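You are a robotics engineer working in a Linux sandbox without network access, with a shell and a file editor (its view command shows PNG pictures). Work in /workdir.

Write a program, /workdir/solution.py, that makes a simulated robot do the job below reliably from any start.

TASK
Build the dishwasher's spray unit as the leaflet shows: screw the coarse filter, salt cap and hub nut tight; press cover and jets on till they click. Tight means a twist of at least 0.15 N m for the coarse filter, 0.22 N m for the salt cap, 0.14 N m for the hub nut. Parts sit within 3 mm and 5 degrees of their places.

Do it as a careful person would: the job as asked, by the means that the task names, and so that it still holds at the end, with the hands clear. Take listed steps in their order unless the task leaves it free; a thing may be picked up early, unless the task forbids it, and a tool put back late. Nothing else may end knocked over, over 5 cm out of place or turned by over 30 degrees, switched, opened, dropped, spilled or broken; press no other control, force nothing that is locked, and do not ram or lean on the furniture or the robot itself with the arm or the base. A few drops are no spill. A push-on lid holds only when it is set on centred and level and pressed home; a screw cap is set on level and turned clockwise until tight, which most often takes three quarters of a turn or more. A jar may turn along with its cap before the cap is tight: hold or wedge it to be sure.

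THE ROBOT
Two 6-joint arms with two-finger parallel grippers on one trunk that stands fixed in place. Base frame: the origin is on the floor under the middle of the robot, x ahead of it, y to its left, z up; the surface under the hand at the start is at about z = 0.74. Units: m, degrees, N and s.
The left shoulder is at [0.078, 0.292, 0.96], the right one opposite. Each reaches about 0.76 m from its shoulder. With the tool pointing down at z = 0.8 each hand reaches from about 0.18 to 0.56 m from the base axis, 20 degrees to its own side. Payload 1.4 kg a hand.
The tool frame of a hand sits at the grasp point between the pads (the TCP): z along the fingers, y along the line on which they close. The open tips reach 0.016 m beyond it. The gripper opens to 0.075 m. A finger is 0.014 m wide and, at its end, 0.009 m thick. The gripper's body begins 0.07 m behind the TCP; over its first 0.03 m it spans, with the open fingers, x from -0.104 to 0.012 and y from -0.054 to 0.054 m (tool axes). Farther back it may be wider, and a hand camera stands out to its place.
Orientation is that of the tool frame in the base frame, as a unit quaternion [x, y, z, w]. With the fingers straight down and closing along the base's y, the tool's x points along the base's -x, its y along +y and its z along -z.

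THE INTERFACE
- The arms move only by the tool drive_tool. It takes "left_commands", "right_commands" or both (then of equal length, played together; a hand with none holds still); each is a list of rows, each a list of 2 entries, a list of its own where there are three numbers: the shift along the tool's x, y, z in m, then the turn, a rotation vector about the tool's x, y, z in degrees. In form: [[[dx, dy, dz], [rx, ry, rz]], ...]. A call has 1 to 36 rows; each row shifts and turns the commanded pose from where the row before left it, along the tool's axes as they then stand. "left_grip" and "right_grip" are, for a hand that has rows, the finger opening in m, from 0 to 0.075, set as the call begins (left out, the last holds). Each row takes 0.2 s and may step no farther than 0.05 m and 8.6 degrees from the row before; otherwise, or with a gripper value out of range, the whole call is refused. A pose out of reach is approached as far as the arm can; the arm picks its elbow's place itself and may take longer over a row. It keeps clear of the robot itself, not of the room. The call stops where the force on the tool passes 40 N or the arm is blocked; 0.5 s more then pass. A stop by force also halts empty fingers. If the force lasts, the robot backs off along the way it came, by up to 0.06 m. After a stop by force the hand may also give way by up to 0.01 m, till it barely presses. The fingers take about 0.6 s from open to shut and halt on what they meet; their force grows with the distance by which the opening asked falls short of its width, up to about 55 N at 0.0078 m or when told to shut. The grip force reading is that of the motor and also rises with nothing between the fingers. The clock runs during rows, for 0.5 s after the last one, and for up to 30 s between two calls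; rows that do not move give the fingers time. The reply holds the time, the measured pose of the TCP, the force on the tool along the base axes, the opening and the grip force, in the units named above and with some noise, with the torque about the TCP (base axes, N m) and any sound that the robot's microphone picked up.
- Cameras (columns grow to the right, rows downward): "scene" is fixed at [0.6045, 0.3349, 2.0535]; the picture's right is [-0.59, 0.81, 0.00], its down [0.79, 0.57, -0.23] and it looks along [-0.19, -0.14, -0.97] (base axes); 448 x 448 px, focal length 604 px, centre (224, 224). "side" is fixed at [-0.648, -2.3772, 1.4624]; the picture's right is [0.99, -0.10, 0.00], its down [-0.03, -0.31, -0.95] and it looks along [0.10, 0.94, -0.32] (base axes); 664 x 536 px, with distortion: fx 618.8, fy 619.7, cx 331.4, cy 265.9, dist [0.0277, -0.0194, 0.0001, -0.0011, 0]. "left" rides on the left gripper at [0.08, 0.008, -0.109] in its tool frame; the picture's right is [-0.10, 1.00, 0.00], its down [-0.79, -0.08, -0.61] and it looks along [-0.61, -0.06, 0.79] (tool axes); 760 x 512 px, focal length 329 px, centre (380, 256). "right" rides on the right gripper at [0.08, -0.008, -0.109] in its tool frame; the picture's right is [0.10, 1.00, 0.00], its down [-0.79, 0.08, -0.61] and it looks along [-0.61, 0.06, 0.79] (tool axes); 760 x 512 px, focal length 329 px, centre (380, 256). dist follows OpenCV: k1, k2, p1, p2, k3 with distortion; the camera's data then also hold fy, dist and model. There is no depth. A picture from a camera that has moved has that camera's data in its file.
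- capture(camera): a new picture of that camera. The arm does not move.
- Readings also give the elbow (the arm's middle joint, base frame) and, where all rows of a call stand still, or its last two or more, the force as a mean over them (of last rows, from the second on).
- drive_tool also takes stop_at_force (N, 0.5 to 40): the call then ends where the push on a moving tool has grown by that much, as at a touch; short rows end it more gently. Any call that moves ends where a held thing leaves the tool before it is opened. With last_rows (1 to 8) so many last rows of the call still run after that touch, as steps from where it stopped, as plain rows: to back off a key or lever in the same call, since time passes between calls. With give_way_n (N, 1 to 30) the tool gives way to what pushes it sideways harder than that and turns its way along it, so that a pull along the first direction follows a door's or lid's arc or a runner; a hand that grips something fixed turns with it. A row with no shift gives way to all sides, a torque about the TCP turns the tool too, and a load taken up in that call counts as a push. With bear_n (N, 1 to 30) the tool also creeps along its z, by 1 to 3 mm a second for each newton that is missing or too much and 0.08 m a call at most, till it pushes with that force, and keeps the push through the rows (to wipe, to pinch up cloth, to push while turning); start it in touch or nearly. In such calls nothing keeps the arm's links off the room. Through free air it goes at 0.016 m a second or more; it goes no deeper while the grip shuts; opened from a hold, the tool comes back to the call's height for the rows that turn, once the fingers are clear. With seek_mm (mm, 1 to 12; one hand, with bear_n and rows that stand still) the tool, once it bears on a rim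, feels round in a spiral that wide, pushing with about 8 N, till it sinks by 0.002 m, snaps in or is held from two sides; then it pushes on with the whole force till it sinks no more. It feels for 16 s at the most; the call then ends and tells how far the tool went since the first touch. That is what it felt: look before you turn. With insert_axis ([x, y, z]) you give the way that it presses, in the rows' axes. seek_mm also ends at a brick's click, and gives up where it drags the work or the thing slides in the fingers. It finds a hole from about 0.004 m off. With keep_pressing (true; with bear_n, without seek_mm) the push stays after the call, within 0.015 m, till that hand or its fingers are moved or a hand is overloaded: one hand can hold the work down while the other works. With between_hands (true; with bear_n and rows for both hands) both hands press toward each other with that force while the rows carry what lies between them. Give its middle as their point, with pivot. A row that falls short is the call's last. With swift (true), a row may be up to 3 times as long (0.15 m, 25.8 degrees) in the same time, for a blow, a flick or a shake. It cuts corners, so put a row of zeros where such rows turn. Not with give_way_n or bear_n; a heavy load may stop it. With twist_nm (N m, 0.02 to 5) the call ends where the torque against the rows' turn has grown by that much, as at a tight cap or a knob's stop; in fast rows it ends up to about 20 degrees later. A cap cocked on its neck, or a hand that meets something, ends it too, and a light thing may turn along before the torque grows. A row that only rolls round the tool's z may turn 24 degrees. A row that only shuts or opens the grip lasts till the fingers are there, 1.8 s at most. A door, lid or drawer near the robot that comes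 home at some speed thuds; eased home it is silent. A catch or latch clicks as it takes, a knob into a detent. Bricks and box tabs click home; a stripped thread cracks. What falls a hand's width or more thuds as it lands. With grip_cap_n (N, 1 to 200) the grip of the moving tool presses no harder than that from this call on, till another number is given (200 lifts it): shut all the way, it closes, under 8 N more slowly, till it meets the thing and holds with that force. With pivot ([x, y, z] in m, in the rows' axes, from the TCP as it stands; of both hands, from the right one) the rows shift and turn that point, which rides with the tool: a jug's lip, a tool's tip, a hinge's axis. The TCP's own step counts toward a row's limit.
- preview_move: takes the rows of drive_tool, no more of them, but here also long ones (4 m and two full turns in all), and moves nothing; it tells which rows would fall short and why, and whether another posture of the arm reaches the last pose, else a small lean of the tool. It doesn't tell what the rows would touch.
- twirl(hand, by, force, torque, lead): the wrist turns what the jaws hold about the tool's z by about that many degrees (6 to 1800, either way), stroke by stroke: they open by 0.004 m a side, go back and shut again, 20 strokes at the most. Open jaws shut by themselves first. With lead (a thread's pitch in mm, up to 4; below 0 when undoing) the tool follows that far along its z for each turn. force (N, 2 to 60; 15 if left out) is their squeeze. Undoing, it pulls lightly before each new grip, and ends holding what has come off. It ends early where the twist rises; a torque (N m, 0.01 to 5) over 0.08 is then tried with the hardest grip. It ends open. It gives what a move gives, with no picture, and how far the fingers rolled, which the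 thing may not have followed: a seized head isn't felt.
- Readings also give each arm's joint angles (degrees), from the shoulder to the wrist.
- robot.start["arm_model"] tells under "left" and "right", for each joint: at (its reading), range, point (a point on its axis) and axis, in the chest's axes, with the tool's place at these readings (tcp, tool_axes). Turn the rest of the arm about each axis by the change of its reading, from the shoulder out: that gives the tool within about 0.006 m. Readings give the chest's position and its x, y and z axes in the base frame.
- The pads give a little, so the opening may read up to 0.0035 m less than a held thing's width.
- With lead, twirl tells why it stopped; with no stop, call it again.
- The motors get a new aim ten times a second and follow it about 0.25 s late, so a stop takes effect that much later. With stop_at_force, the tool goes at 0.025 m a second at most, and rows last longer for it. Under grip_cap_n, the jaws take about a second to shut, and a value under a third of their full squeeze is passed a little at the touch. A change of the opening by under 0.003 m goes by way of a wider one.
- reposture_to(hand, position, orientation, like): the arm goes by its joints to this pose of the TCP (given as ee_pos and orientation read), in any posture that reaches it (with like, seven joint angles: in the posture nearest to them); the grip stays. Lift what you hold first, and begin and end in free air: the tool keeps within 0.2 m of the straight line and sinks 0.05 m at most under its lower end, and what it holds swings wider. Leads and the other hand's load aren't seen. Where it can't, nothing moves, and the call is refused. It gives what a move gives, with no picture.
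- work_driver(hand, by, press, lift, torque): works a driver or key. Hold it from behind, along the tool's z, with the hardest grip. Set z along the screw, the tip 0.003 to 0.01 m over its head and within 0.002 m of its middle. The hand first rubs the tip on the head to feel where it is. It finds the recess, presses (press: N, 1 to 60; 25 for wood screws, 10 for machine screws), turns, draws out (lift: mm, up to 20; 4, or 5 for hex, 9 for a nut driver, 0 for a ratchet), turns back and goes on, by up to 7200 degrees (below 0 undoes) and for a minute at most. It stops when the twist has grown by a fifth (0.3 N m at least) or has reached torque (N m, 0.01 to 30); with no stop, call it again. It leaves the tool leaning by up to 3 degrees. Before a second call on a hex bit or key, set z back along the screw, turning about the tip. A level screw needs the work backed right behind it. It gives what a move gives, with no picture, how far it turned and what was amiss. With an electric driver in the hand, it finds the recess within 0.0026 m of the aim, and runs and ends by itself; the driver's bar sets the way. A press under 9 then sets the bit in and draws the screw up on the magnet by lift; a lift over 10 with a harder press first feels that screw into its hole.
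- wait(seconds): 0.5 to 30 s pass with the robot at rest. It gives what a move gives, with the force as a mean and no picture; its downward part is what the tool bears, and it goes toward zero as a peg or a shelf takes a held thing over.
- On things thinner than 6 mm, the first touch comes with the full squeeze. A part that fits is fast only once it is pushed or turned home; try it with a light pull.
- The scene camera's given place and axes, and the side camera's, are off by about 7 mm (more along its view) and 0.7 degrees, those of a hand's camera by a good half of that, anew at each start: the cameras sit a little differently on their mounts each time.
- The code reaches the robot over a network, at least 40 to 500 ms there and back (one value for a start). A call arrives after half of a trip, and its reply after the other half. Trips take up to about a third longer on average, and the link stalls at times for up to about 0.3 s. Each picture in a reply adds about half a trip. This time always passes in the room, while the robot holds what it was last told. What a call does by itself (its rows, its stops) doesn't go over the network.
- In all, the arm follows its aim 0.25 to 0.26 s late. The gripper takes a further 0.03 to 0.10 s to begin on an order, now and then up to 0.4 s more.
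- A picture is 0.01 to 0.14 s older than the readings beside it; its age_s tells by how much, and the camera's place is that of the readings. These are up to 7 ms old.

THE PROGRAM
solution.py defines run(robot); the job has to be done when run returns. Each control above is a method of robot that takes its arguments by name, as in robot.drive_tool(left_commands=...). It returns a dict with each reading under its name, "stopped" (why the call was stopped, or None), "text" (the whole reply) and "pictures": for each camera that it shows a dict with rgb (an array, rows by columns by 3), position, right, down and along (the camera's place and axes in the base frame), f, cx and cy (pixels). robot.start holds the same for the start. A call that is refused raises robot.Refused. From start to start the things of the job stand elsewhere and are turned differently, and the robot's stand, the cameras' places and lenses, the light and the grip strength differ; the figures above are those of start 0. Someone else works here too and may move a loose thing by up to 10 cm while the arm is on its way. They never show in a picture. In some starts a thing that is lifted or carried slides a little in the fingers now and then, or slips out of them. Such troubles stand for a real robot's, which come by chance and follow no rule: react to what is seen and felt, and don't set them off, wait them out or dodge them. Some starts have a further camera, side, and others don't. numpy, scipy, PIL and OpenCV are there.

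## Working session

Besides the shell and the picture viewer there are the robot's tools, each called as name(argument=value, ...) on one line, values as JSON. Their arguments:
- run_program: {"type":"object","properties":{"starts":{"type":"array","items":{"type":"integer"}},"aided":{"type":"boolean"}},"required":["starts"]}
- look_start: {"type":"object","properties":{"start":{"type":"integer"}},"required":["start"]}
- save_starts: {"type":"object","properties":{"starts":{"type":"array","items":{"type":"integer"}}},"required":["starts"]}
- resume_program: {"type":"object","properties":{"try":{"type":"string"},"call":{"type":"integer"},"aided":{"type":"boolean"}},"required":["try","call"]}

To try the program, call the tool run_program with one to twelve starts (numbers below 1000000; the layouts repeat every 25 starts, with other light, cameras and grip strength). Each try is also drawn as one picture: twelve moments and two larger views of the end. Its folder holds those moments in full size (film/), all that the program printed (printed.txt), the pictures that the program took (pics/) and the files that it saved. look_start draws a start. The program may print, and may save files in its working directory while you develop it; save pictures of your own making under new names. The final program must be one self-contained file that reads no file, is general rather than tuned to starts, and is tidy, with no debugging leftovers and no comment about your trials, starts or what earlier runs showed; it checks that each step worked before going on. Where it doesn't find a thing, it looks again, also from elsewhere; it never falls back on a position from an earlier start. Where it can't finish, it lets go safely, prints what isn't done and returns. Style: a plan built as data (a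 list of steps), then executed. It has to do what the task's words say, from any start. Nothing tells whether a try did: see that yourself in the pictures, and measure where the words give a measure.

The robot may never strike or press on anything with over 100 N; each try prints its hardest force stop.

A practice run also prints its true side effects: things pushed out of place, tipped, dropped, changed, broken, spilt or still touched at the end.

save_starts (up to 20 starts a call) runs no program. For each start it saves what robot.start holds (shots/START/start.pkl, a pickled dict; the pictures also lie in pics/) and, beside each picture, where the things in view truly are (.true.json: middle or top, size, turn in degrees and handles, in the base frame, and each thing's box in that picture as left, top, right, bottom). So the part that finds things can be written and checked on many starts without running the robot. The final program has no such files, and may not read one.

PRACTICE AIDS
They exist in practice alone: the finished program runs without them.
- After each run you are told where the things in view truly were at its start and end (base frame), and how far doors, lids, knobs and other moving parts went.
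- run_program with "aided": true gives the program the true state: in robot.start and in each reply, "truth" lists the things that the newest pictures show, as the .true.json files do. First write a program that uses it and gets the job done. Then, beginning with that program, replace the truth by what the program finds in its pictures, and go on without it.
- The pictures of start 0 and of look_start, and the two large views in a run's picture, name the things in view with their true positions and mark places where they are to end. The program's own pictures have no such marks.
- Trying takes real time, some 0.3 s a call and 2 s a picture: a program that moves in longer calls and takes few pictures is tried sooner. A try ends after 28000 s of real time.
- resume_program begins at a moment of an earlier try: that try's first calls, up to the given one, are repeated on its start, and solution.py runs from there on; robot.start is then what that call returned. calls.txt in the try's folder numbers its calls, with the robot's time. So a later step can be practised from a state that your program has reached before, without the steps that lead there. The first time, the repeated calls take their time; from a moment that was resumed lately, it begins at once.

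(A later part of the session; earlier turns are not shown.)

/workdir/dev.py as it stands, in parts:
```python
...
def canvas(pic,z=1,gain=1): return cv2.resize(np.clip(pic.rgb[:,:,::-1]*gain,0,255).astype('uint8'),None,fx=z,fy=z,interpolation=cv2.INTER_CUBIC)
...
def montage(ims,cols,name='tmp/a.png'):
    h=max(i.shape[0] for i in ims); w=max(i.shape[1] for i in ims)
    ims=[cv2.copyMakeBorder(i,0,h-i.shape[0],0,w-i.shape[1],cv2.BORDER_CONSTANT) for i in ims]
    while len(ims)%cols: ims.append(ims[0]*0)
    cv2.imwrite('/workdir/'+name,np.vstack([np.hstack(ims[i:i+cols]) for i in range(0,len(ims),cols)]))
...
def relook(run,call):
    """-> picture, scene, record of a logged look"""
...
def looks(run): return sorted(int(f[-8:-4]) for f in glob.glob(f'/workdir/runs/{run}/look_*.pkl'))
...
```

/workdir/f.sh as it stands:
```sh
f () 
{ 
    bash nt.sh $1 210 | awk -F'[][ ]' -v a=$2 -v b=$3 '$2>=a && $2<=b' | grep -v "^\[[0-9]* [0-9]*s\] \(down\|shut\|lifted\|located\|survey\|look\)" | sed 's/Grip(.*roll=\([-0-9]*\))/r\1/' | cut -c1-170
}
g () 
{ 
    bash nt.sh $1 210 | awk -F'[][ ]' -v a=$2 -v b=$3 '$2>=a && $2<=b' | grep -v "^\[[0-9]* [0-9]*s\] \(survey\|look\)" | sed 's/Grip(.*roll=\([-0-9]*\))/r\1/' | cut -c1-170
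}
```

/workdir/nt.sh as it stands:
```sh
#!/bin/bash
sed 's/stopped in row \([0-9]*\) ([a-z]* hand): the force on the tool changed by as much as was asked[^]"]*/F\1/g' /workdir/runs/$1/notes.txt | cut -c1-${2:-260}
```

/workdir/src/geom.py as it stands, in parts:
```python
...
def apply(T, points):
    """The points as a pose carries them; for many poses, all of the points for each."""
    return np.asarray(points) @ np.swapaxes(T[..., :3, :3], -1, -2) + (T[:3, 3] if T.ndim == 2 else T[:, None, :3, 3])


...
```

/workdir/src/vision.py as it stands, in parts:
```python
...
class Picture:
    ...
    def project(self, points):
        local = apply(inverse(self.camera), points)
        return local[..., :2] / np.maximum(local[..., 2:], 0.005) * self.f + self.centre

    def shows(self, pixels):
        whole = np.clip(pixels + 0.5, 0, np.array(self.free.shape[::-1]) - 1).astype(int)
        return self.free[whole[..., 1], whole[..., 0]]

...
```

run_program(starts=[102,107,109,111,112,113,114,115,118,119,121,123])

```text
start 102: the program ran to its end; ended at 1607 s after 788 calls; force stops 0; side effects: none; picture: runs/037_start102/film.png
truly, at the start (base frame, m): drain valve middle [0.325, -0.035, 0.751], turned 83.0 degrees; mesh plate middle [0.348, 0.451, 0.749], turned -80.0 degrees; fine filter middle [0.469, 0.171, 0.773], turned -165.0 degrees; salt seal middle [0.415, -0.057, 0.756], turned -106.0 degrees; bearing washer middle [0.394, -0.128, 0.757], turned -106.0 degrees; spray arm middle [0.525, 0.412, 0.749], turned 79.0 degrees; pump cover middle [0.319, 0.061, 0.748], turned 5.0 degrees; coarse filter middle [0.532, -0.132, 0.768], turned 3.0 degrees; salt cap middle [0.533, -0.016, 0.75], turned 79.0 degrees; hub nut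 middle [0.315, -0.161, 0.749], turned 168.0 degrees; orange jet middle [0.421, 0.255, 0.748], turned 138.0 degrees; orange jet middle [0.521, 0.075, 0.748], turned -19.0 degrees; white jet middle [0.417, -0.182, 0.746], turned -5.0 degrees; white jet middle [0.242, -0.15, 0.746], turned 67.0 degrees; crumb catcher middle [0.26, -0.225, 0.765], turned -90.0 degrees; trap body middle [0.368, -0.275, 0.779], turned 80.0 degrees
truly, at the end (base frame, m): mesh plate middle [0.31, 0.236, 0.824], turned -90.0 degrees; fine filter middle [0.309, 0.28, 0.793], turned -152.0 degrees; salt seal middle [0.31, 0.108, 0.817], turned -24.0 degrees; bearing washer middle [0.31, 0.185, 0.841], turned 42.0 degrees; spray arm middle [0.31, 0.185, 0.853], turned -89.0 degrees; coarse filter middle [0.31, 0.28, 0.814], turned -3.0 degrees; salt cap middle [0.31, 0.107, 0.83], turned 168.0 degrees; hub nut middle [0.31, 0.185, 0.87], turned -20.0 degrees; orange jet middle [0.308, 0.315, 0.864], turned 139.0 degrees; orange jet middle [0.312, 0.056, 0.865], turned -137.0 degrees; white jet middle [0.311, 0.113, 0.862], turned -83.0 degrees; white jet middle [0.309, 0.257, 0.862], turned 134.0 degrees; trap bottom middle [0.26, -0.315, 0.768], turned -78.0 degrees; trap body middle [0.368, -0.275, 0.779], turned 80.0 degrees; crumb catcher middle [0.26, -0.225, 0.765], turned -90.0 degrees; cone washer middle [0.485, -0.375, 0.752], turned -90.0 degrees
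The spray unit is built.

start 107: the program ran to its end; ended at 1612 s after 890 calls; force stops 0; side effects: none; picture: runs/037_start107/film.png
truly, at the start (base frame, m): drain valve middle [0.546, -0.075, 0.751], turned -20.0 degrees; mesh plate middle [0.389, 0.328, 0.749], turned -102.0 degrees; fine filter middle [0.629, -0.019, 0.773], turned 4.0 degrees; salt seal middle [0.48, -0.118, 0.756], turned -90.0 degrees; bearing washer middle [0.48, -0.192, 0.757], turned -90.0 degrees; spray arm middle [0.581, 0.282, 0.749], turned -100.0 degrees; pump cover middle [0.542, 0.005, 0.748], turned 175.0 degrees; coarse filter middle [0.332, -0.112, 0.768], turned 176.0 degrees; salt cap middle [0.583, -0.271, 0.75], turned -34.0 degrees; hub nut middle [0.314, -0.195, 0.749], turned 26.0 degrees; orange jet middle [0.377, -0.171, 0.748], turned -4.0 degrees; orange jet middle [0.554, -0.133, 0.748], turned -116.0 degrees; white jet middle [0.648, -0.128, 0.746], turned -159.0 degrees; white jet middle [0.415, -0.06, 0.746], turned -141.0 degrees; crumb catcher middle [0.36, -0.325, 0.765], turned -90.0 degrees; washer rest middle [0.48, -0.15, 0.747], turned -90.0 degrees
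truly, at the end (base frame, m): drain valve middle [0.374, 0.125, 0.792], turned 9.0 degrees; mesh plate middle [0.411, 0.135, 0.824], turned -90.0 degrees; fine filter middle [0.41, 0.18, 0.793], turned 15.0 degrees; salt seal middle [0.41, 0.007, 0.817], turned -109.0 degrees; bearing washer middle [0.41, 0.086, 0.841], turned -87.0 degrees; spray arm middle [0.41, 0.085, 0.853], turned -90.0 degrees; pump cover middle [0.374, 0.125, 0.803], turned 145.0 degrees; coarse filter middle [0.41, 0.18, 0.814], turned -20.0 degrees; salt cap middle [0.41, 0.007, 0.83], turned -162.0 degrees; hub nut middle [0.41, 0.085, 0.87], turned 51.0 degrees; orange jet middle [0.41, -0.045, 0.864], turned 73.0 degrees; orange jet middle [0.409, 0.215, 0.864], turned 121.0 degrees; white jet middle [0.41, 0.013, 0.863], turned 124.0 degrees; white jet middle [0.409, 0.157, 0.863], turned -61.0 degrees; trap bottom middle [0.36, -0.415, 0.768], turned -78.0 degrees; crumb catcher middle [0.36, -0.325, 0.765], turned -90.0 degrees
The spray unit is built.

start 109: the program ran to its end; ended at 1791 s after 1012 calls; force stops 0; side effects: none; picture: runs/037_start109/film.png
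truly, at the start (base frame, m): drain valve middle [0.322, -0.175, 0.751], turned -37.0 degrees; mesh plate middle [0.423, 0.411, 0.749], turned -148.0 degrees; fine filter middle [0.55, 0.213, 0.773], turned -125.0 degrees; salt seal middle [0.505, -0.093, 0.756], turned -93.0 degrees; bearing washer middle [0.5, -0.167, 0.757], turned -93.0 degrees; spray arm middle [0.633, 0.354, 0.749], turned -90.0 degrees; pump cover middle [0.409, -0.009, 0.748], turned -117.0 degrees; coarse filter middle [0.612, -0.046, 0.768], turned -156.0 degrees; salt cap middle [0.634, -0.179, 0.75], turned -45.0 degrees; hub nut middle [0.363, -0.104, 0.749], turned -6.0 degrees; orange jet middle [0.326, -0.059, 0.748], turned 145.0 degrees; orange jet middle [0.318, 0.192, 0.748], turned -141.0 degrees; white jet middle [0.431, -0.191, 0.746], turned 6.0 degrees; white jet middle [0.331, -0.014, 0.746], turned -88.0 degrees; crumb catcher middle [0.36, -0.275, 0.765], turned -90.0 degrees; trap bottom middle [0.36, -0.365, 0.768], turned -78.0 degrees
truly, at the end (base frame, m): drain valve middle [0.374, 0.175, 0.792], turned -155.0 degrees; mesh plate middle [0.41, 0.185, 0.824], turned -90.0 degrees; fine filter middle [0.41, 0.23, 0.793], turned 116.0 degrees; salt seal middle [0.409, 0.057, 0.817], turned -88.0 degrees; bearing washer middle [0.41, 0.136, 0.841], turned -93.0 degrees; spray arm middle [0.41, 0.135, 0.853], turned 90.0 degrees; pump cover middle [0.375, 0.174, 0.803], turned 76.0 degrees; coarse filter middle [0.41, 0.23, 0.814], turned 164.0 degrees; salt cap middle [0.41, 0.057, 0.83], turned 140.0 degrees; hub nut middle [0.41, 0.135, 0.87], turned 29.0 degrees; orange jet middle [0.41, 0.005, 0.864], turned 97.0 degrees; white jet middle [0.411, 0.063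, 0.864], turned 154.0 degrees; white jet middle [0.41, 0.207, 0.862], turned -25.0 degrees; trap bottom middle [0.36, -0.365, 0.768], turned -78.0 degrees; crumb catcher middle [0.36, -0.275, 0.765], turned -90.0 degrees; trap body middle [0.468, -0.325, 0.779], turned 80.0 degrees
The spray unit is built.

start 111: the program ran to its end; ended at 1669 s after 899 calls; force stops 0; side effects: none; picture: runs/037_start111/film.png
truly, at the start (base frame, m): drain valve middle [0.493, -0.073, 0.751], turned 81.0 degrees; mesh plate middle [0.427, 0.361, 0.749], turned -105.0 degrees; fine filter middle [0.615, 0.051, 0.773], turned -87.0 degrees; salt seal middle [0.497, -0.146, 0.756], turned -78.0 degrees; bearing washer middle [0.513, -0.219, 0.757], turned -78.0 degrees; spray arm middle [0.601, 0.317, 0.749], turned 79.0 degrees; pump cover middle [0.57, 0.122, 0.748], turned 60.0 degrees; coarse filter middle [0.597, -0.073, 0.768], turned 0.0 degrees; salt cap middle [0.646, -0.189, 0.75], turned 32.0 degrees; hub nut middle [0.355, -0.144, 0.749], turned 101.0 degrees; orange jet middle [0.321, -0.19, 0.748], turned -95.0 degrees; orange jet middle [0.416, -0.055, 0.748], turned -41.0 degrees; white jet middle [0.581, -0.16, 0.746], turned 122.0 degrees; white jet middle [0.382, -0.279, 0.746], turned 98.0 degrees; crumb catcher middle [0.36, -0.325, 0.765], turned -90.0 degrees; washer rest middle [0.504, -0.178, 0.747], turned -78.0 degrees
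truly, at the end (base frame, m): drain valve middle [0.374, 0.125, 0.792], turned 86.0 degrees; mesh plate middle [0.41, 0.136, 0.824], turned -90.0 degrees; fine filter middle [0.41, 0.181, 0.793], turned -80.0 degrees; salt seal middle [0.41, 0.007, 0.817], turned -95.0 degrees; bearing washer middle [0.41, 0.085, 0.841], turned 106.0 degrees; spray arm middle [0.41, 0.085, 0.853], turned -90.0 degrees; coarse filter middle [0.41, 0.18, 0.814], turned -21.0 degrees; salt cap middle [0.41, 0.007, 0.83], turned 143.0 degrees; hub nut middle [0.41, 0.085, 0.87], turned 123.0 degrees; orange jet middle [0.41, -0.045, 0.864], turned 102.0 degrees; white jet middle [0.41, 0.157, 0.863], turned -134.0 degrees; white jet middle [0.41, 0.013, 0.862], turned 15.0 degrees; trap bottom middle [0.36, -0.415, 0.768], turned -78.0 degrees; crumb catcher middle [0.36, -0.325, 0.765], turned -90.0 degrees; trap body middle [0.468, -0.375, 0.779], turned 80.0 degrees; washer rest middle [0.504, -0.178, 0.747], turned -78.0 degrees
The spray unit is built.

start 112: the program ran to its end; ended at 1958 s after 1006 calls; force stops 0; side effects: none; picture: runs/037_start112/film.png
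truly, at the start (base frame, m): drain valve middle [0.433, -0.246, 0.751], turned -150.0 degrees; mesh plate middle [0.421, 0.316, 0.749], turned 42.0 degrees; fine filter middle [0.521, 0.099, 0.773], turned -23.0 degrees; salt seal middle [0.487, -0.117, 0.756], turned -91.0 degrees; bearing washer middle [0.486, -0.191, 0.757], turned -91.0 degrees; spray arm middle [0.62, 0.245, 0.749], turned -96.0 degrees; pump cover middle [0.62, -0.011, 0.748], turned -95.0 degrees; coarse filter middle [0.545, -0.011, 0.768], turned -171.0 degrees; salt cap middle [0.616, -0.127, 0.75], turned 1.0 degrees; hub nut middle [0.324, -0.25, 0.749], turned -17.0 degrees; orange jet middle [0.611, 0.041, 0.748], turned 151.0 degrees; orange jet middle [0.548, -0.154, 0.748], turned -26.0 degrees; white jet middle [0.426, -0.172, 0.746], turned -106.0 degrees; white jet middle [0.444, -0.297, 0.746], turned 72.0 degrees; crumb catcher middle [0.36, -0.325, 0.765], turned -90.0 degrees; trap bottom middle [0.36, -0.415, 0.768], turned -78.0 degrees
truly, at the end (base frame, m): mesh plate middle [0.41, 0.135, 0.824], turned -90.0 degrees; fine filter middle [0.41, 0.18, 0.793], turned -11.0 degrees; salt seal middle [0.41, 0.007, 0.817], turned -123.0 degrees; bearing washer middle [0.41, 0.085, 0.841], turned 162.0 degrees; spray arm middle [0.41, 0.085, 0.853], turned 91.0 degrees; pump cover middle [0.375, 0.125, 0.803], turned 25.0 degrees; coarse filter middle [0.41, 0.18, 0.814], turned -22.0 degrees; salt cap middle [0.41, 0.007, 0.83], turned 173.0 degrees; hub nut middle [0.41, 0.085, 0.87], turned -167.0 degrees; orange jet middle [0.413, -0.045, 0.864], turned 135.0 degrees; white jet middle [0.408, 0.157, 0.862], turned -129.0 degrees; white jet middle [0.411, 0.013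, 0.863], turned -54.0 degrees; trap bottom middle [0.36, -0.415, 0.768], turned -78.0 degrees; crumb catcher middle [0.36, -0.325, 0.765], turned -90.0 degrees; trap body middle [0.468, -0.375, 0.779], turned 80.0 degrees; large seal middle [0.585, -0.39, 0.758], turned -90.0 degrees
The spray unit is built.

start 113: the program ran to its end; ended at 1607 s after 886 calls; force stops 0; side effects: none; picture: runs/037_start113/film.png
truly, at the start (base frame, m): drain valve middle [0.457, 0.042, 0.751], turned -80.0 degrees; mesh plate middle [0.342, 0.46, 0.749], turned 35.0 degrees; fine filter middle [0.262, -0.069, 0.773], turned 166.0 degrees; salt seal middle [0.403, -0.02, 0.756], turned -83.0 degrees; bearing washer middle [0.413, -0.094, 0.757], turned -83.0 degrees; spray arm middle [0.532, 0.318, 0.749], turned -92.0 degrees; pump cover middle [0.312, -0.158, 0.748], turned 102.0 degrees; coarse filter middle [0.526, 0.101, 0.768], turned -104.0 degrees; salt cap middle [0.53, -0.052, 0.75], turned 69.0 degrees; hub nut middle [0.452, -0.157, 0.749], turned 7.0 degrees; orange jet middle [0.434, 0.228, 0.748], turned -180.0 degrees; white jet middle [0.327, 0.062, 0.746], turned -46.0 degrees; white jet middle [0.237, -0.157, 0.746], turned 15.0 degrees; crumb catcher middle [0.26, -0.225, 0.765], turned -90.0 degrees; trap body middle [0.368, -0.275, 0.779], turned 80.0 degrees; washer rest middle [0.407, -0.052, 0.747], turned -83.0 degrees
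truly, at the end (base frame, m): drain valve middle [0.274, 0.225, 0.792], turned 78.0 degrees; mesh plate middle [0.309, 0.236, 0.824], turned -90.0 degrees; fine filter middle [0.31, 0.28, 0.793], turned -140.0 degrees; salt seal middle [0.31, 0.107, 0.817], turned -52.0 degrees; bearing washer middle [0.31, 0.185, 0.841], turned -173.0 degrees; spray arm middle [0.31, 0.185, 0.853], turned -90.0 degrees; pump cover middle [0.275, 0.224, 0.803], turned 124.0 degrees; coarse filter middle [0.31, 0.28, 0.814], turned -8.0 degrees; salt cap middle [0.31, 0.107, 0.83], turned -176.0 degrees; hub nut middle [0.31, 0.185, 0.87], turned -1.0 degrees; orange jet middle [0.309, 0.056, 0.865], turned 136.0 degrees; white jet middle [0.31, 0.257, 0.862], turned 15.0 degrees; white jet middle [0.309, 0.113, 0.863], turned 110.0 degrees; trap bottom middle [0.26, -0.315, 0.768], turned -78.0 degrees; trap body middle [0.368, -0.275, 0.779], turned 80.0 degrees; crumb catcher middle [0.26, -0.225, 0.765], turned -90.0 degrees
The spray unit is built.

start 114: the program ran to its end; ended at 1849 s after 1035 calls; force stops 0; side effects: none; picture: runs/037_start114/film.png
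truly, at the start (base frame, m): drain valve middle [0.313, -0.086, 0.751], turned 138.0 degrees; mesh plate middle [0.376, 0.411, 0.749], turned -84.0 degrees; fine filter middle [0.541, 0.174, 0.773], turned -139.0 degrees; salt seal middle [0.438, -0.034, 0.756], turned -97.0 degrees; bearing washer middle [0.429, -0.108, 0.757], turned -97.0 degrees; spray arm middle [0.529, 0.388, 0.749], turned 104.0 degrees; pump cover middle [0.559, 0.086, 0.748], turned 140.0 degrees; coarse filter middle [0.62, -0.007, 0.768], turned 144.0 degrees; salt cap middle [0.647, -0.151, 0.75], turned -8.0 degrees; hub nut middle [0.528, -0.175, 0.749], turned 8.0 degrees; orange jet middle [0.617, -0.222, 0.748], turned 105.0 degrees; orange jet middle [0.326, 0.103, 0.748], turned -60.0 degrees; white jet middle [0.503, -0.044, 0.746], turned 87.0 degrees; white jet middle [0.5, -0.128, 0.746], turned 19.0 degrees; trap bottom middle [0.36, -0.365, 0.768], turned -78.0 degrees; crumb catcher middle [0.36, -0.275, 0.765], turned -90.0 degrees
truly, at the end (base frame, m): drain valve middle [0.374, 0.175, 0.792], turned -61.0 degrees; mesh plate middle [0.41, 0.186, 0.824], turned -90.0 degrees; fine filter middle [0.41, 0.23, 0.793], turned 119.0 degrees; salt seal middle [0.41, 0.058, 0.817], turned -19.0 degrees; bearing washer middle [0.41, 0.135, 0.841], turned 84.0 degrees; spray arm middle [0.41, 0.135, 0.853], turned -89.0 degrees; pump cover middle [0.374, 0.175, 0.803], turned 171.0 degrees; coarse filter middle [0.41, 0.23, 0.814], turned -15.0 degrees; salt cap middle [0.41, 0.057, 0.83], turned 105.0 degrees; hub nut middle [0.41, 0.135, 0.87], turned -112.0 degrees; orange jet middle [0.408, 0.265, 0.864], turned 3.0 degrees; orange jet middle [0.411, 0.005, 0.864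], turned 65.0 degrees; white jet middle [0.409, 0.207, 0.862], turned 62.0 degrees; white jet middle [0.41, 0.063, 0.863], turned 103.0 degrees; trap bottom middle [0.36, -0.365, 0.768], turned -78.0 degrees; crumb catcher middle [0.36, -0.275, 0.765], turned -90.0 degrees
The spray unit is built.

start 115: the program ran to its end; ended at 1687 s after 913 calls; force stops 0; side effects: none; picture: runs/037_start115/film.png
truly, at the start (base frame, m): drain valve middle [0.311, -0.047, 0.751], turned 142.0 degrees; mesh plate middle [0.389, 0.33, 0.749], turned -100.0 degrees; fine filter middle [0.536, 0.007, 0.773], turned 128.0 degrees; salt seal middle [0.406, -0.124, 0.756], turned -97.0 degrees; bearing washer middle [0.397, -0.197, 0.757], turned -97.0 degrees; spray arm middle [0.602, 0.299, 0.749], turned 111.0 degrees; pump cover middle [0.613, 0.067, 0.748], turned 4.0 degrees; coarse filter middle [0.532, -0.111, 0.768], turned 28.0 degrees; salt cap middle [0.587, -0.275, 0.75], turned -132.0 degrees; hub nut middle [0.323, -0.23, 0.749], turned -61.0 degrees; orange jet middle [0.448, -0.055, 0.748], turned -4.0 degrees; orange jet middle [0.325, -0.156, 0.748], turned -33.0 degrees; white jet middle [0.499, -0.276, 0.746], turned -166.0 degrees; white jet middle [0.372, -0.281, 0.746], turned -82.0 degrees; washer rest middle [0.402, -0.155, 0.747], turned -97.0 degrees; crumb catcher middle [0.36, -0.325, 0.765], turned -90.0 degrees
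truly, at the end (base frame, m): mesh plate middle [0.409, 0.135, 0.824], turned -90.0 degrees; fine filter middle [0.41, 0.18, 0.793], turned 162.0 degrees; salt seal middle [0.409, 0.007, 0.817], turned 176.0 degrees; bearing washer middle [0.41, 0.086, 0.841], turned 119.0 degrees; spray arm middle [0.41, 0.086, 0.853], turned -90.0 degrees; pump cover middle [0.374, 0.125, 0.803], turned -32.0 degrees; coarse filter middle [0.41, 0.18, 0.814], turned -21.0 degrees; salt cap middle [0.41, 0.007, 0.83], turned -45.0 degrees; hub nut middle [0.41, 0.085, 0.87], turned 157.0 degrees; orange jet middle [0.409, -0.044, 0.864], turned 151.0 degrees; orange jet middle [0.41, 0.216, 0.864], turned -25.0 degrees; white jet middle [0.409, 0.014, 0.862], turned 133.0 degrees; white jet middle [0.41, 0.158, 0.863], turned -119.0 degrees; trap bottom middle [0.36, -0.415, 0.768], turned -78.0 degrees; crumb catcher middle [0.36, -0.325, 0.765], turned -90.0 degrees; trap body middle [0.468, -0.375, 0.779], turned 80.0 degrees
The spray unit is built.

start 118: the program ran to its end; ended at 1702 s after 919 calls; force stops 0; side effects: none; picture: runs/037_start118/film.png
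truly, at the start (base frame, m): drain valve middle [0.429, 0.164, 0.751], turned -24.0 degrees; mesh plate middle [0.298, 0.351, 0.749], turned -66.0 degrees; fine filter middle [0.435, 0.088, 0.773], turned 54.0 degrees; salt seal middle [0.362, -0.157, 0.756], turned -101.0 degrees; bearing washer middle [0.349, -0.23, 0.757], turned -101.0 degrees; spray arm middle [0.484, 0.298, 0.749], turned -91.0 degrees; pump cover middle [0.446, -0.01, 0.748], turned 131.0 degrees; coarse filter middle [0.484, -0.093, 0.768], turned 94.0 degrees; salt cap middle [0.509, -0.271, 0.75], turned 10.0 degrees; hub nut middle [0.233, -0.237, 0.749], turned 171.0 degrees; orange jet middle [0.273, -0.034, 0.748], turned 160.0 degrees; orange jet middle [0.427, -0.104, 0.748], turned -117.0 degrees; white jet middle [0.492, -0.174, 0.746], turned -150.0 degrees; white jet middle [0.531, -0.163, 0.746], turned 15.0 degrees; washer rest middle [0.356, -0.189, 0.747], turned -101.0 degrees; crumb catcher middle [0.26, -0.325, 0.765], turned -90.0 degrees
truly, at the end (base frame, m): mesh plate middle [0.309, 0.134, 0.824], turned -90.0 degrees; fine filter middle [0.31, 0.18, 0.793], turned 59.0 degrees; salt seal middle [0.31, 0.007, 0.817], turned -35.0 degrees; bearing washer middle [0.31, 0.085, 0.841], turned 19.0 degrees; spray arm middle [0.309, 0.085, 0.853], turned 90.0 degrees; pump cover middle [0.274, 0.125, 0.803], turned 155.0 degrees; coarse filter middle [0.31, 0.18, 0.814], turned 153.0 degrees; salt cap middle [0.31, 0.007, 0.83], turned 21.0 degrees; hub nut middle [0.31, 0.085, 0.87], turned 40.0 degrees; orange jet middle [0.309, -0.045, 0.864], turned 4.0 degrees; white jet middle [0.31, 0.157, 0.862], turned -157.0 degrees; white jet middle [0.309, 0.013,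 0.862], turned -62.0 degrees; trap bottom middle [0.26, -0.415, 0.768], turned -78.0 degrees; crumb catcher middle [0.26, -0.325, 0.765], turned -90.0 degrees; trap body middle [0.368, -0.375, 0.779], turned 80.0 degrees; washer rest middle [0.356, -0.188, 0.747], turned -102.0 degrees
The spray unit is built.

start 119: the program ran to its end; ended at 1841 s after 945 calls; force stops 1, the hardest at 40 N; side effects: none; picture: runs/037_start119/film.png
truly, at the start (base frame, m): drain valve middle [0.449, -0.129, 0.751], turned 71.0 degrees; mesh plate middle [0.449, 0.465, 0.749], turned 134.0 degrees; fine filter middle [0.539, 0.199, 0.773], turned 4.0 degrees; salt seal middle [0.416, 0.01, 0.756], turned -108.0 degrees; bearing washer middle [0.393, -0.06, 0.757], turned -108.0 degrees; spray arm middle [0.627, 0.4, 0.749], turned -85.0 degrees; pump cover middle [0.316, -0.035, 0.748], turned 31.0 degrees; coarse filter middle [0.613, 0.024, 0.768], turned -46.0 degrees; salt cap middle [0.576, -0.089, 0.75], turned 31.0 degrees; hub nut middle [0.385, -0.125, 0.749], turned 16.0 degrees; orange jet middle [0.308, 0.223, 0.748], turned 172.0 degrees; orange jet middle [0.331, -0.17, 0.748], turned 90.0 degrees; white jet middle [0.286, 0.054, 0.746], turned 91.0 degrees; white jet middle [0.488, -0.129, 0.746], turned -6.0 degrees; crumb catcher middle [0.36, -0.225, 0.765], turned -90.0 degrees; washer rest middle [0.406, -0.02, 0.747], turned -108.0 degrees
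truly, at the end (base frame, m): mesh plate middle [0.41, 0.236, 0.824], turned -90.0 degrees; fine filter middle [0.411, 0.28, 0.793], turned -86.0 degrees; salt seal middle [0.41, 0.107, 0.817], turned -103.0 degrees; bearing washer middle [0.41, 0.185, 0.841], turned -169.0 degrees; spray arm middle [0.41, 0.185, 0.853], turned 90.0 degrees; pump cover middle [0.374, 0.225, 0.804], turned 146.0 degrees; coarse filter middle [0.41, 0.28, 0.814], turned -2.0 degrees; salt cap middle [0.41, 0.107, 0.83], turned 83.0 degrees; hub nut middle [0.41, 0.185, 0.87], turned -167.0 degrees; orange jet middle [0.41, 0.055, 0.864], turned -165.0 degrees; white jet middle [0.41, 0.257, 0.862], turned 168.0 degrees; white jet middle [0.41, 0.113, 0.862], turned 163.0 degrees; trap bottom middle [0.36, -0.315, 0.768], turned -78.0 degrees; crumb catcher middle [0.36, -0.225, 0.765], turned -90.0 degrees; trap body middle [0.468, -0.275, 0.779], turned 80.0 degrees; cone washer middle [0.585, -0.375, 0.752], turned -90.0 degrees
The spray unit is built.

start 121: the program ran to its end; ended at 1548 s after 821 calls; force stops 0; side effects: none; picture: runs/037_start121/film.png
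truly, at the start (base frame, m): drain valve middle [0.335, -0.183, 0.751], turned 44.0 degrees; mesh plate middle [0.35, 0.435, 0.749], turned 167.0 degrees; fine filter middle [0.474, 0.291, 0.773], turned 54.0 degrees; salt seal middle [0.45, -0.082, 0.756], turned -97.0 degrees; bearing washer middle [0.442, -0.156, 0.757], turned -97.0 degrees; spray arm middle [0.559, 0.277, 0.749], turned -92.0 degrees; pump cover middle [0.456, 0.14, 0.748], turned 101.0 degrees; coarse filter middle [0.337, -0.047, 0.768], turned -53.0 degrees; salt cap middle [0.603, -0.051, 0.75], turned 144.0 degrees; hub nut middle [0.258, -0.143, 0.749], turned -30.0 degrees; orange jet middle [0.553, 0.082, 0.748], turned -57.0 degrees; orange jet middle [0.435, -0.209, 0.748], turned -157.0 degrees; white jet middle [0.506, 0.018, 0.746], turned 79.0 degrees; white jet middle [0.543, 0.028, 0.746], turned -43.0 degrees; crumb catcher middle [0.31, -0.275, 0.765], turned -90.0 degrees; washer rest middle [0.446, -0.114, 0.747], turned -97.0 degrees
truly, at the end (base frame, m): mesh plate middle [0.36, 0.185, 0.824], turned -90.0 degrees; fine filter middle [0.36, 0.23, 0.793], turned 42.0 degrees; salt seal middle [0.359, 0.057, 0.817], turned 161.0 degrees; bearing washer middle [0.36, 0.136, 0.841], turned 103.0 degrees; spray arm middle [0.361, 0.135, 0.853], turned 90.0 degrees; coarse filter middle [0.36, 0.23, 0.814], turned 165.0 degrees; salt cap middle [0.36, 0.057, 0.83], turned -117.0 degrees; hub nut middle [0.36, 0.135, 0.87], turned 156.0 degrees; orange jet middle [0.36, 0.005, 0.864], turned -74.0 degrees; orange jet middle [0.361, 0.265, 0.864], turned -134.0 degrees; white jet middle [0.361, 0.207, 0.862], turned -25.0 degrees; white jet middle [0.36, 0.063, 0.862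], turned 154.0 degrees; trap bottom middle [0.31, -0.365, 0.768], turned -78.0 degrees; crumb catcher middle [0.31, -0.275, 0.765], turned -90.0 degrees; trap body middle [0.418, -0.325, 0.779], turned 80.0 degrees; large seal middle [0.535, -0.34, 0.758], turned -90.0 degrees
The spray unit is built.

start 123: the program ran to its end; ended at 2014 s after 1031 calls; force stops 0; side effects: none; picture: runs/037_start123/film.png
truly, at the start (base frame, m): drain valve middle [0.412, -0.13, 0.751], turned -63.0 degrees; mesh plate middle [0.397, 0.295, 0.749], turned 68.0 degrees; fine filter middle [0.672, -0.238, 0.773], turned 114.0 degrees; salt seal middle [0.497, -0.108, 0.756], turned -76.0 degrees; bearing washer middle [0.514, -0.18, 0.757], turned -76.0 degrees; spray arm middle [0.61, 0.224, 0.749], turned -98.0 degrees; pump cover middle [0.319, -0.314, 0.748], turned 130.0 degrees; coarse filter middle [0.622, -0.069, 0.768], turned -177.0 degrees; salt cap middle [0.4, -0.255, 0.75], turned -30.0 degrees; hub nut middle [0.534, -0.262, 0.749], turned -51.0 degrees; orange jet middle [0.63, -0.169, 0.748], turned -68.0 degrees; orange jet middle [0.328, -0.004, 0.748], turned 111.0 degrees; white jet middle [0.334, -0.266, 0.746], turned 23.0 degrees; white jet middle [0.363, -0.108, 0.746], turned -63.0 degrees; crumb catcher middle [0.36, -0.375, 0.765], turned -90.0 degrees; trap bottom middle [0.36, -0.465, 0.768], turned -78.0 degrees
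truly, at the end (base frame, m): mesh plate middle [0.41, 0.085, 0.824], turned -90.0 degrees; fine filter middle [0.41, 0.129, 0.793], turned -161.0 degrees; salt seal middle [0.409, -0.043, 0.817], turned 44.0 degrees; spray arm middle [0.41, 0.035, 0.853], turned 90.0 degrees; pump cover middle [0.374, 0.075, 0.803], turned 64.0 degrees; coarse filter middle [0.41, 0.13, 0.814], turned -27.0 degrees; salt cap middle [0.41, -0.043, 0.83], turned -15.0 degrees; hub nut middle [0.41, 0.035, 0.87], turned -125.0 degrees; orange jet middle [0.41, -0.095, 0.864], turned -32.0 degrees; white jet middle [0.41, -0.037, 0.863], turned 40.0 degrees; white jet middle [0.41, 0.107, 0.863], turned 99.0 degrees; crumb catcher middle [0.36, -0.375, 0.765], turned -90.0 degrees; trap bottom middle [0.36, -0.465, 0.768], turned -78.0 degrees; trap body middle [0.468, -0.425, 0.779], turned 80.0 degrees; large seal middle [0.585, -0.44, 0.758], turned -90.0 degrees; washer rest middle [0.503, -0.139, 0.747], turned -78.0 degrees
The spray unit is built.
```

```bash
cd /workdir; for d in runs/037_*; do echo == $d; grep -h "FAIL\|STOP\|blocked" $d/notes.txt | cut -c1-200; done; grep -c approach runs/037_*/notes.txt
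```

```text
== runs/037_start102
== runs/037_start107
== runs/037_start109
== runs/037_start111
== runs/037_start112
[397 769s] FAILURE lay salt seal it does not go home
== runs/037_start113
[122 253s] FAILURE lay mesh plate no free way for the left hand
[144 293s] FAILURE lay mesh plate no free way for the left hand
[331 610s] FAILURE screw salt cap it is not where it was
== runs/037_start114
[462 820s] STOP stopped in row 9 (left hand): the held thing left the tool; the commanded pose is now the measured one
[462 820s] FAILURE lay spray arm the left hand was stopped on its way: stopped in row 9 (left hand): the held thing left the tool; the commanded pose is now the measured one
[477 849s] STOP stopped in row 9 (left hand): the held thing left the tool; the commanded pose is now the measured one
[477 849s] FAILURE lay spray arm the left hand was stopped on its way: stopped in row 9 (left hand): the held thing left the tool; the commanded pose is now the measured one
[748 1393s] FAILURE press orange jet the fingers did not close on it
== runs/037_start115
[204 360s] FAILURE screw coarse filter it is not where it was
[691 1329s] FAILURE press orange jet the fingers did not close on it
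[697 1345s] FAILURE press orange jet it is not where it was
== runs/037_start118
== runs/037_start119
[705 1422s] STOP stopped in row 1 (left hand): the force on the tool passed its limit at 40 N (the readings are from after the stop); the commanded pose is now the measured one
[706 1423s] FAILURE press orange jet the fingers did not close on it
== runs/037_start121
== runs/037_start123
[224 462s] FAILURE lay fine filter no free way for the right hand
runs/037_start102/notes.txt:0
runs/037_start107/notes.txt:3
runs/037_start109/notes.txt:5
runs/037_start111/notes.txt:1
runs/037_start112/notes.txt:0
runs/037_start113/notes.txt:0
runs/037_start114/notes.txt:0
runs/037_start115/notes.txt:0
runs/037_start118/notes.txt:0
runs/037_start119/notes.txt:4
runs/037_start121/notes.txt:1
runs/037_start123/notes.txt:0
```

View /workdir/runs/037_start119/film.png

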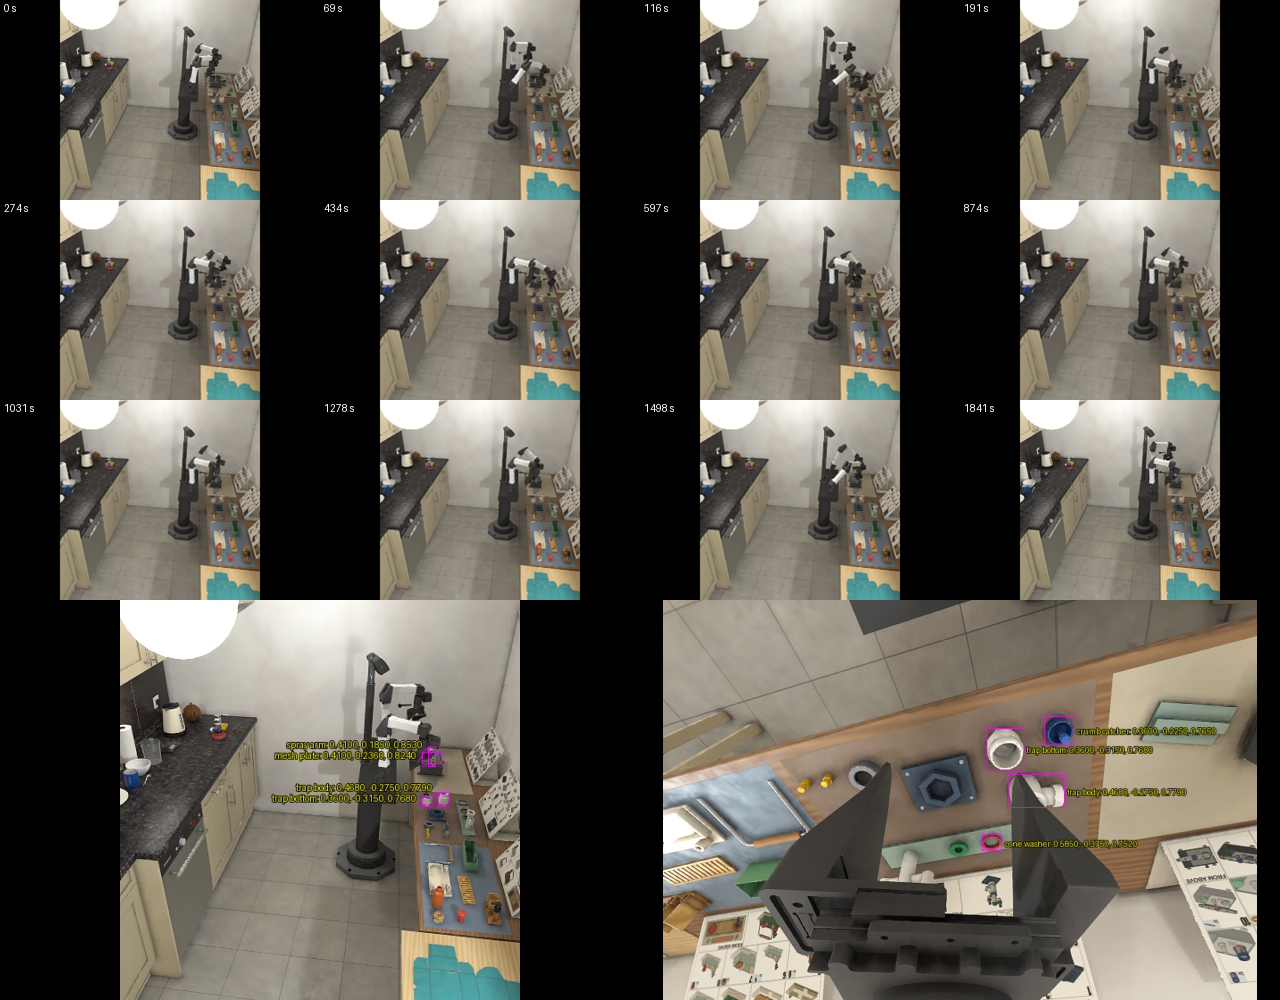

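```bash
cd /workdir; cat > last.py <<'E'
# last.py NNN : last close picture of each try
from wp import *
ims=[]
for run in sorted(glob.glob(f'runs/{sys.argv[1]}_*')):
    run=os.path.basename(run); best=None
    for c in looks(run)[-4:]:
        pic,S,d=relook(run,c); P=np.array([apply(p.pose,(0,0,.013)) for p in S.parts if 'jet' in p.kind.name and p.pose is not None]).reshape(-1,3)
        n=pic.shows(pic.project(P)).sum()+c/1e4 if len(P) else c/1e4
        if best is None or n>best[0]: best=n,pic,c
    im=cv2.resize(canvas(best[1])[:400],None,fx=.66,fy=.66,interpolation=cv2.INTER_AREA); ims.append(cv2.putText(im,run+' %d'%best[2],(4,255),0,.6,(0,255,255),2))
montage(ims,3)
E
python3 last.py 037; . f.sh; g 037_start119 685 740; g 037_start114 735 760; g 037_start115 680 700
```

```text
[685 1386s] lifted 0.0152 [0. 0. 0.] []
[690 1401s] base 0.99 73 [-1.1 -1.2  0.2  0.1 -0.   0. ]
[704 1421s] down [ 1.9 -0.2  3.  -0.2 -0.7  0.1]
[705 1422s] STOP stopped in row 1 (left hand): the force on the tool passed its limit at 40 N (the readings are from after the stop); the commanded pose is now the measur
[705 1422s] shut 0.013 0.0 [-1.5 -1.5  7.5 -0.9 -0.2 -0.1]
[706 1423s] FAILURE press orange jet the fingers did not close on it
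[713 1446s] in hand 1.00 27 / 1.00 26 [ 1.2 -0.1  1.1 -0.  -0.7  0. ] [-0.7  0.   3.6 -0.  -3.4  0. ]
[715 1450s] aside ['stops so far: 1, the hardest at 40 N', "F6"] [-0.5 -1.1 -0.6 -0.   0.1 -0.4]
[719 1458s] pair 2.9 0 left
[719 1458s] ===== orange jet 3.8 right r0 tilt 0 0 [-111.5 -301.1    0.     0.     0.    35.6] [  -0. -130.  120.]
[722 1461s] located orange jet [ 0.4 -0.3 -0.   0.  -0.   0. ]
[729 1471s] down [-0.5 -0.  -0.6 -0.1  0.1  0. ]
[730 1473s] shut 0.015 35.4 [-1.5 -0.  -0.9  0.   0.1  0. ]
[731 1475s] lifted 0.015 [0. 0. 0.] ['stops so far: 1, the hardest at 40 N']
[736 1490s] base 0.99 73 [-0.7 -1.   0.3  0.  -0.1  3.6]
[746 1390s] down [ 1.2 -1.   2.4 -0.5 -0.5  0. ]
[747 1392s] shut 0.0067 41.4 [-0.6 -0.5  3.2 -0.4 -0.2 -0.6]
[748 1393s] FAILURE press orange jet the fingers did not close on it
[757 1416s] in hand 1.00 27 / 1.00 25 [ 0.8 -0.2  1.3  0.  -0.8  0. ] [-1.2  0.   3.9  0.2 -3.6 -0. ]
[759 1419s] aside ["F6"] [-0.4 -0.4 -0.3  0.1  0.4  0.3]
[689 1327s] down [ 0.2 -0.4  1.  -0.   0.  -0.1]
[690 1328s] shut 0.0 3.2 [ 0.2 -0.3 -0.1 -0.   0.  -0.1]
[691 1329s] FAILURE press orange jet the fingers did not close on it
[692 1332s] pair 2.8 0 right
[692 1332s] ===== orange jet 4.3 left r0 tilt 0 0 [ -85.  -243.1   -0.    -0.    -0.    48. ] [ -0. 130. 120.]
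[697 1345s] FAILURE press orange jet it is not where it was
[698 1348s] pair 2.8 0 right
[698 1348s] ===== orange jet 6.0 right r0 tilt 0 0 [ -99.7 -324.5    0.     0.    -0.    12. ] [-111. -160.    0.]
```

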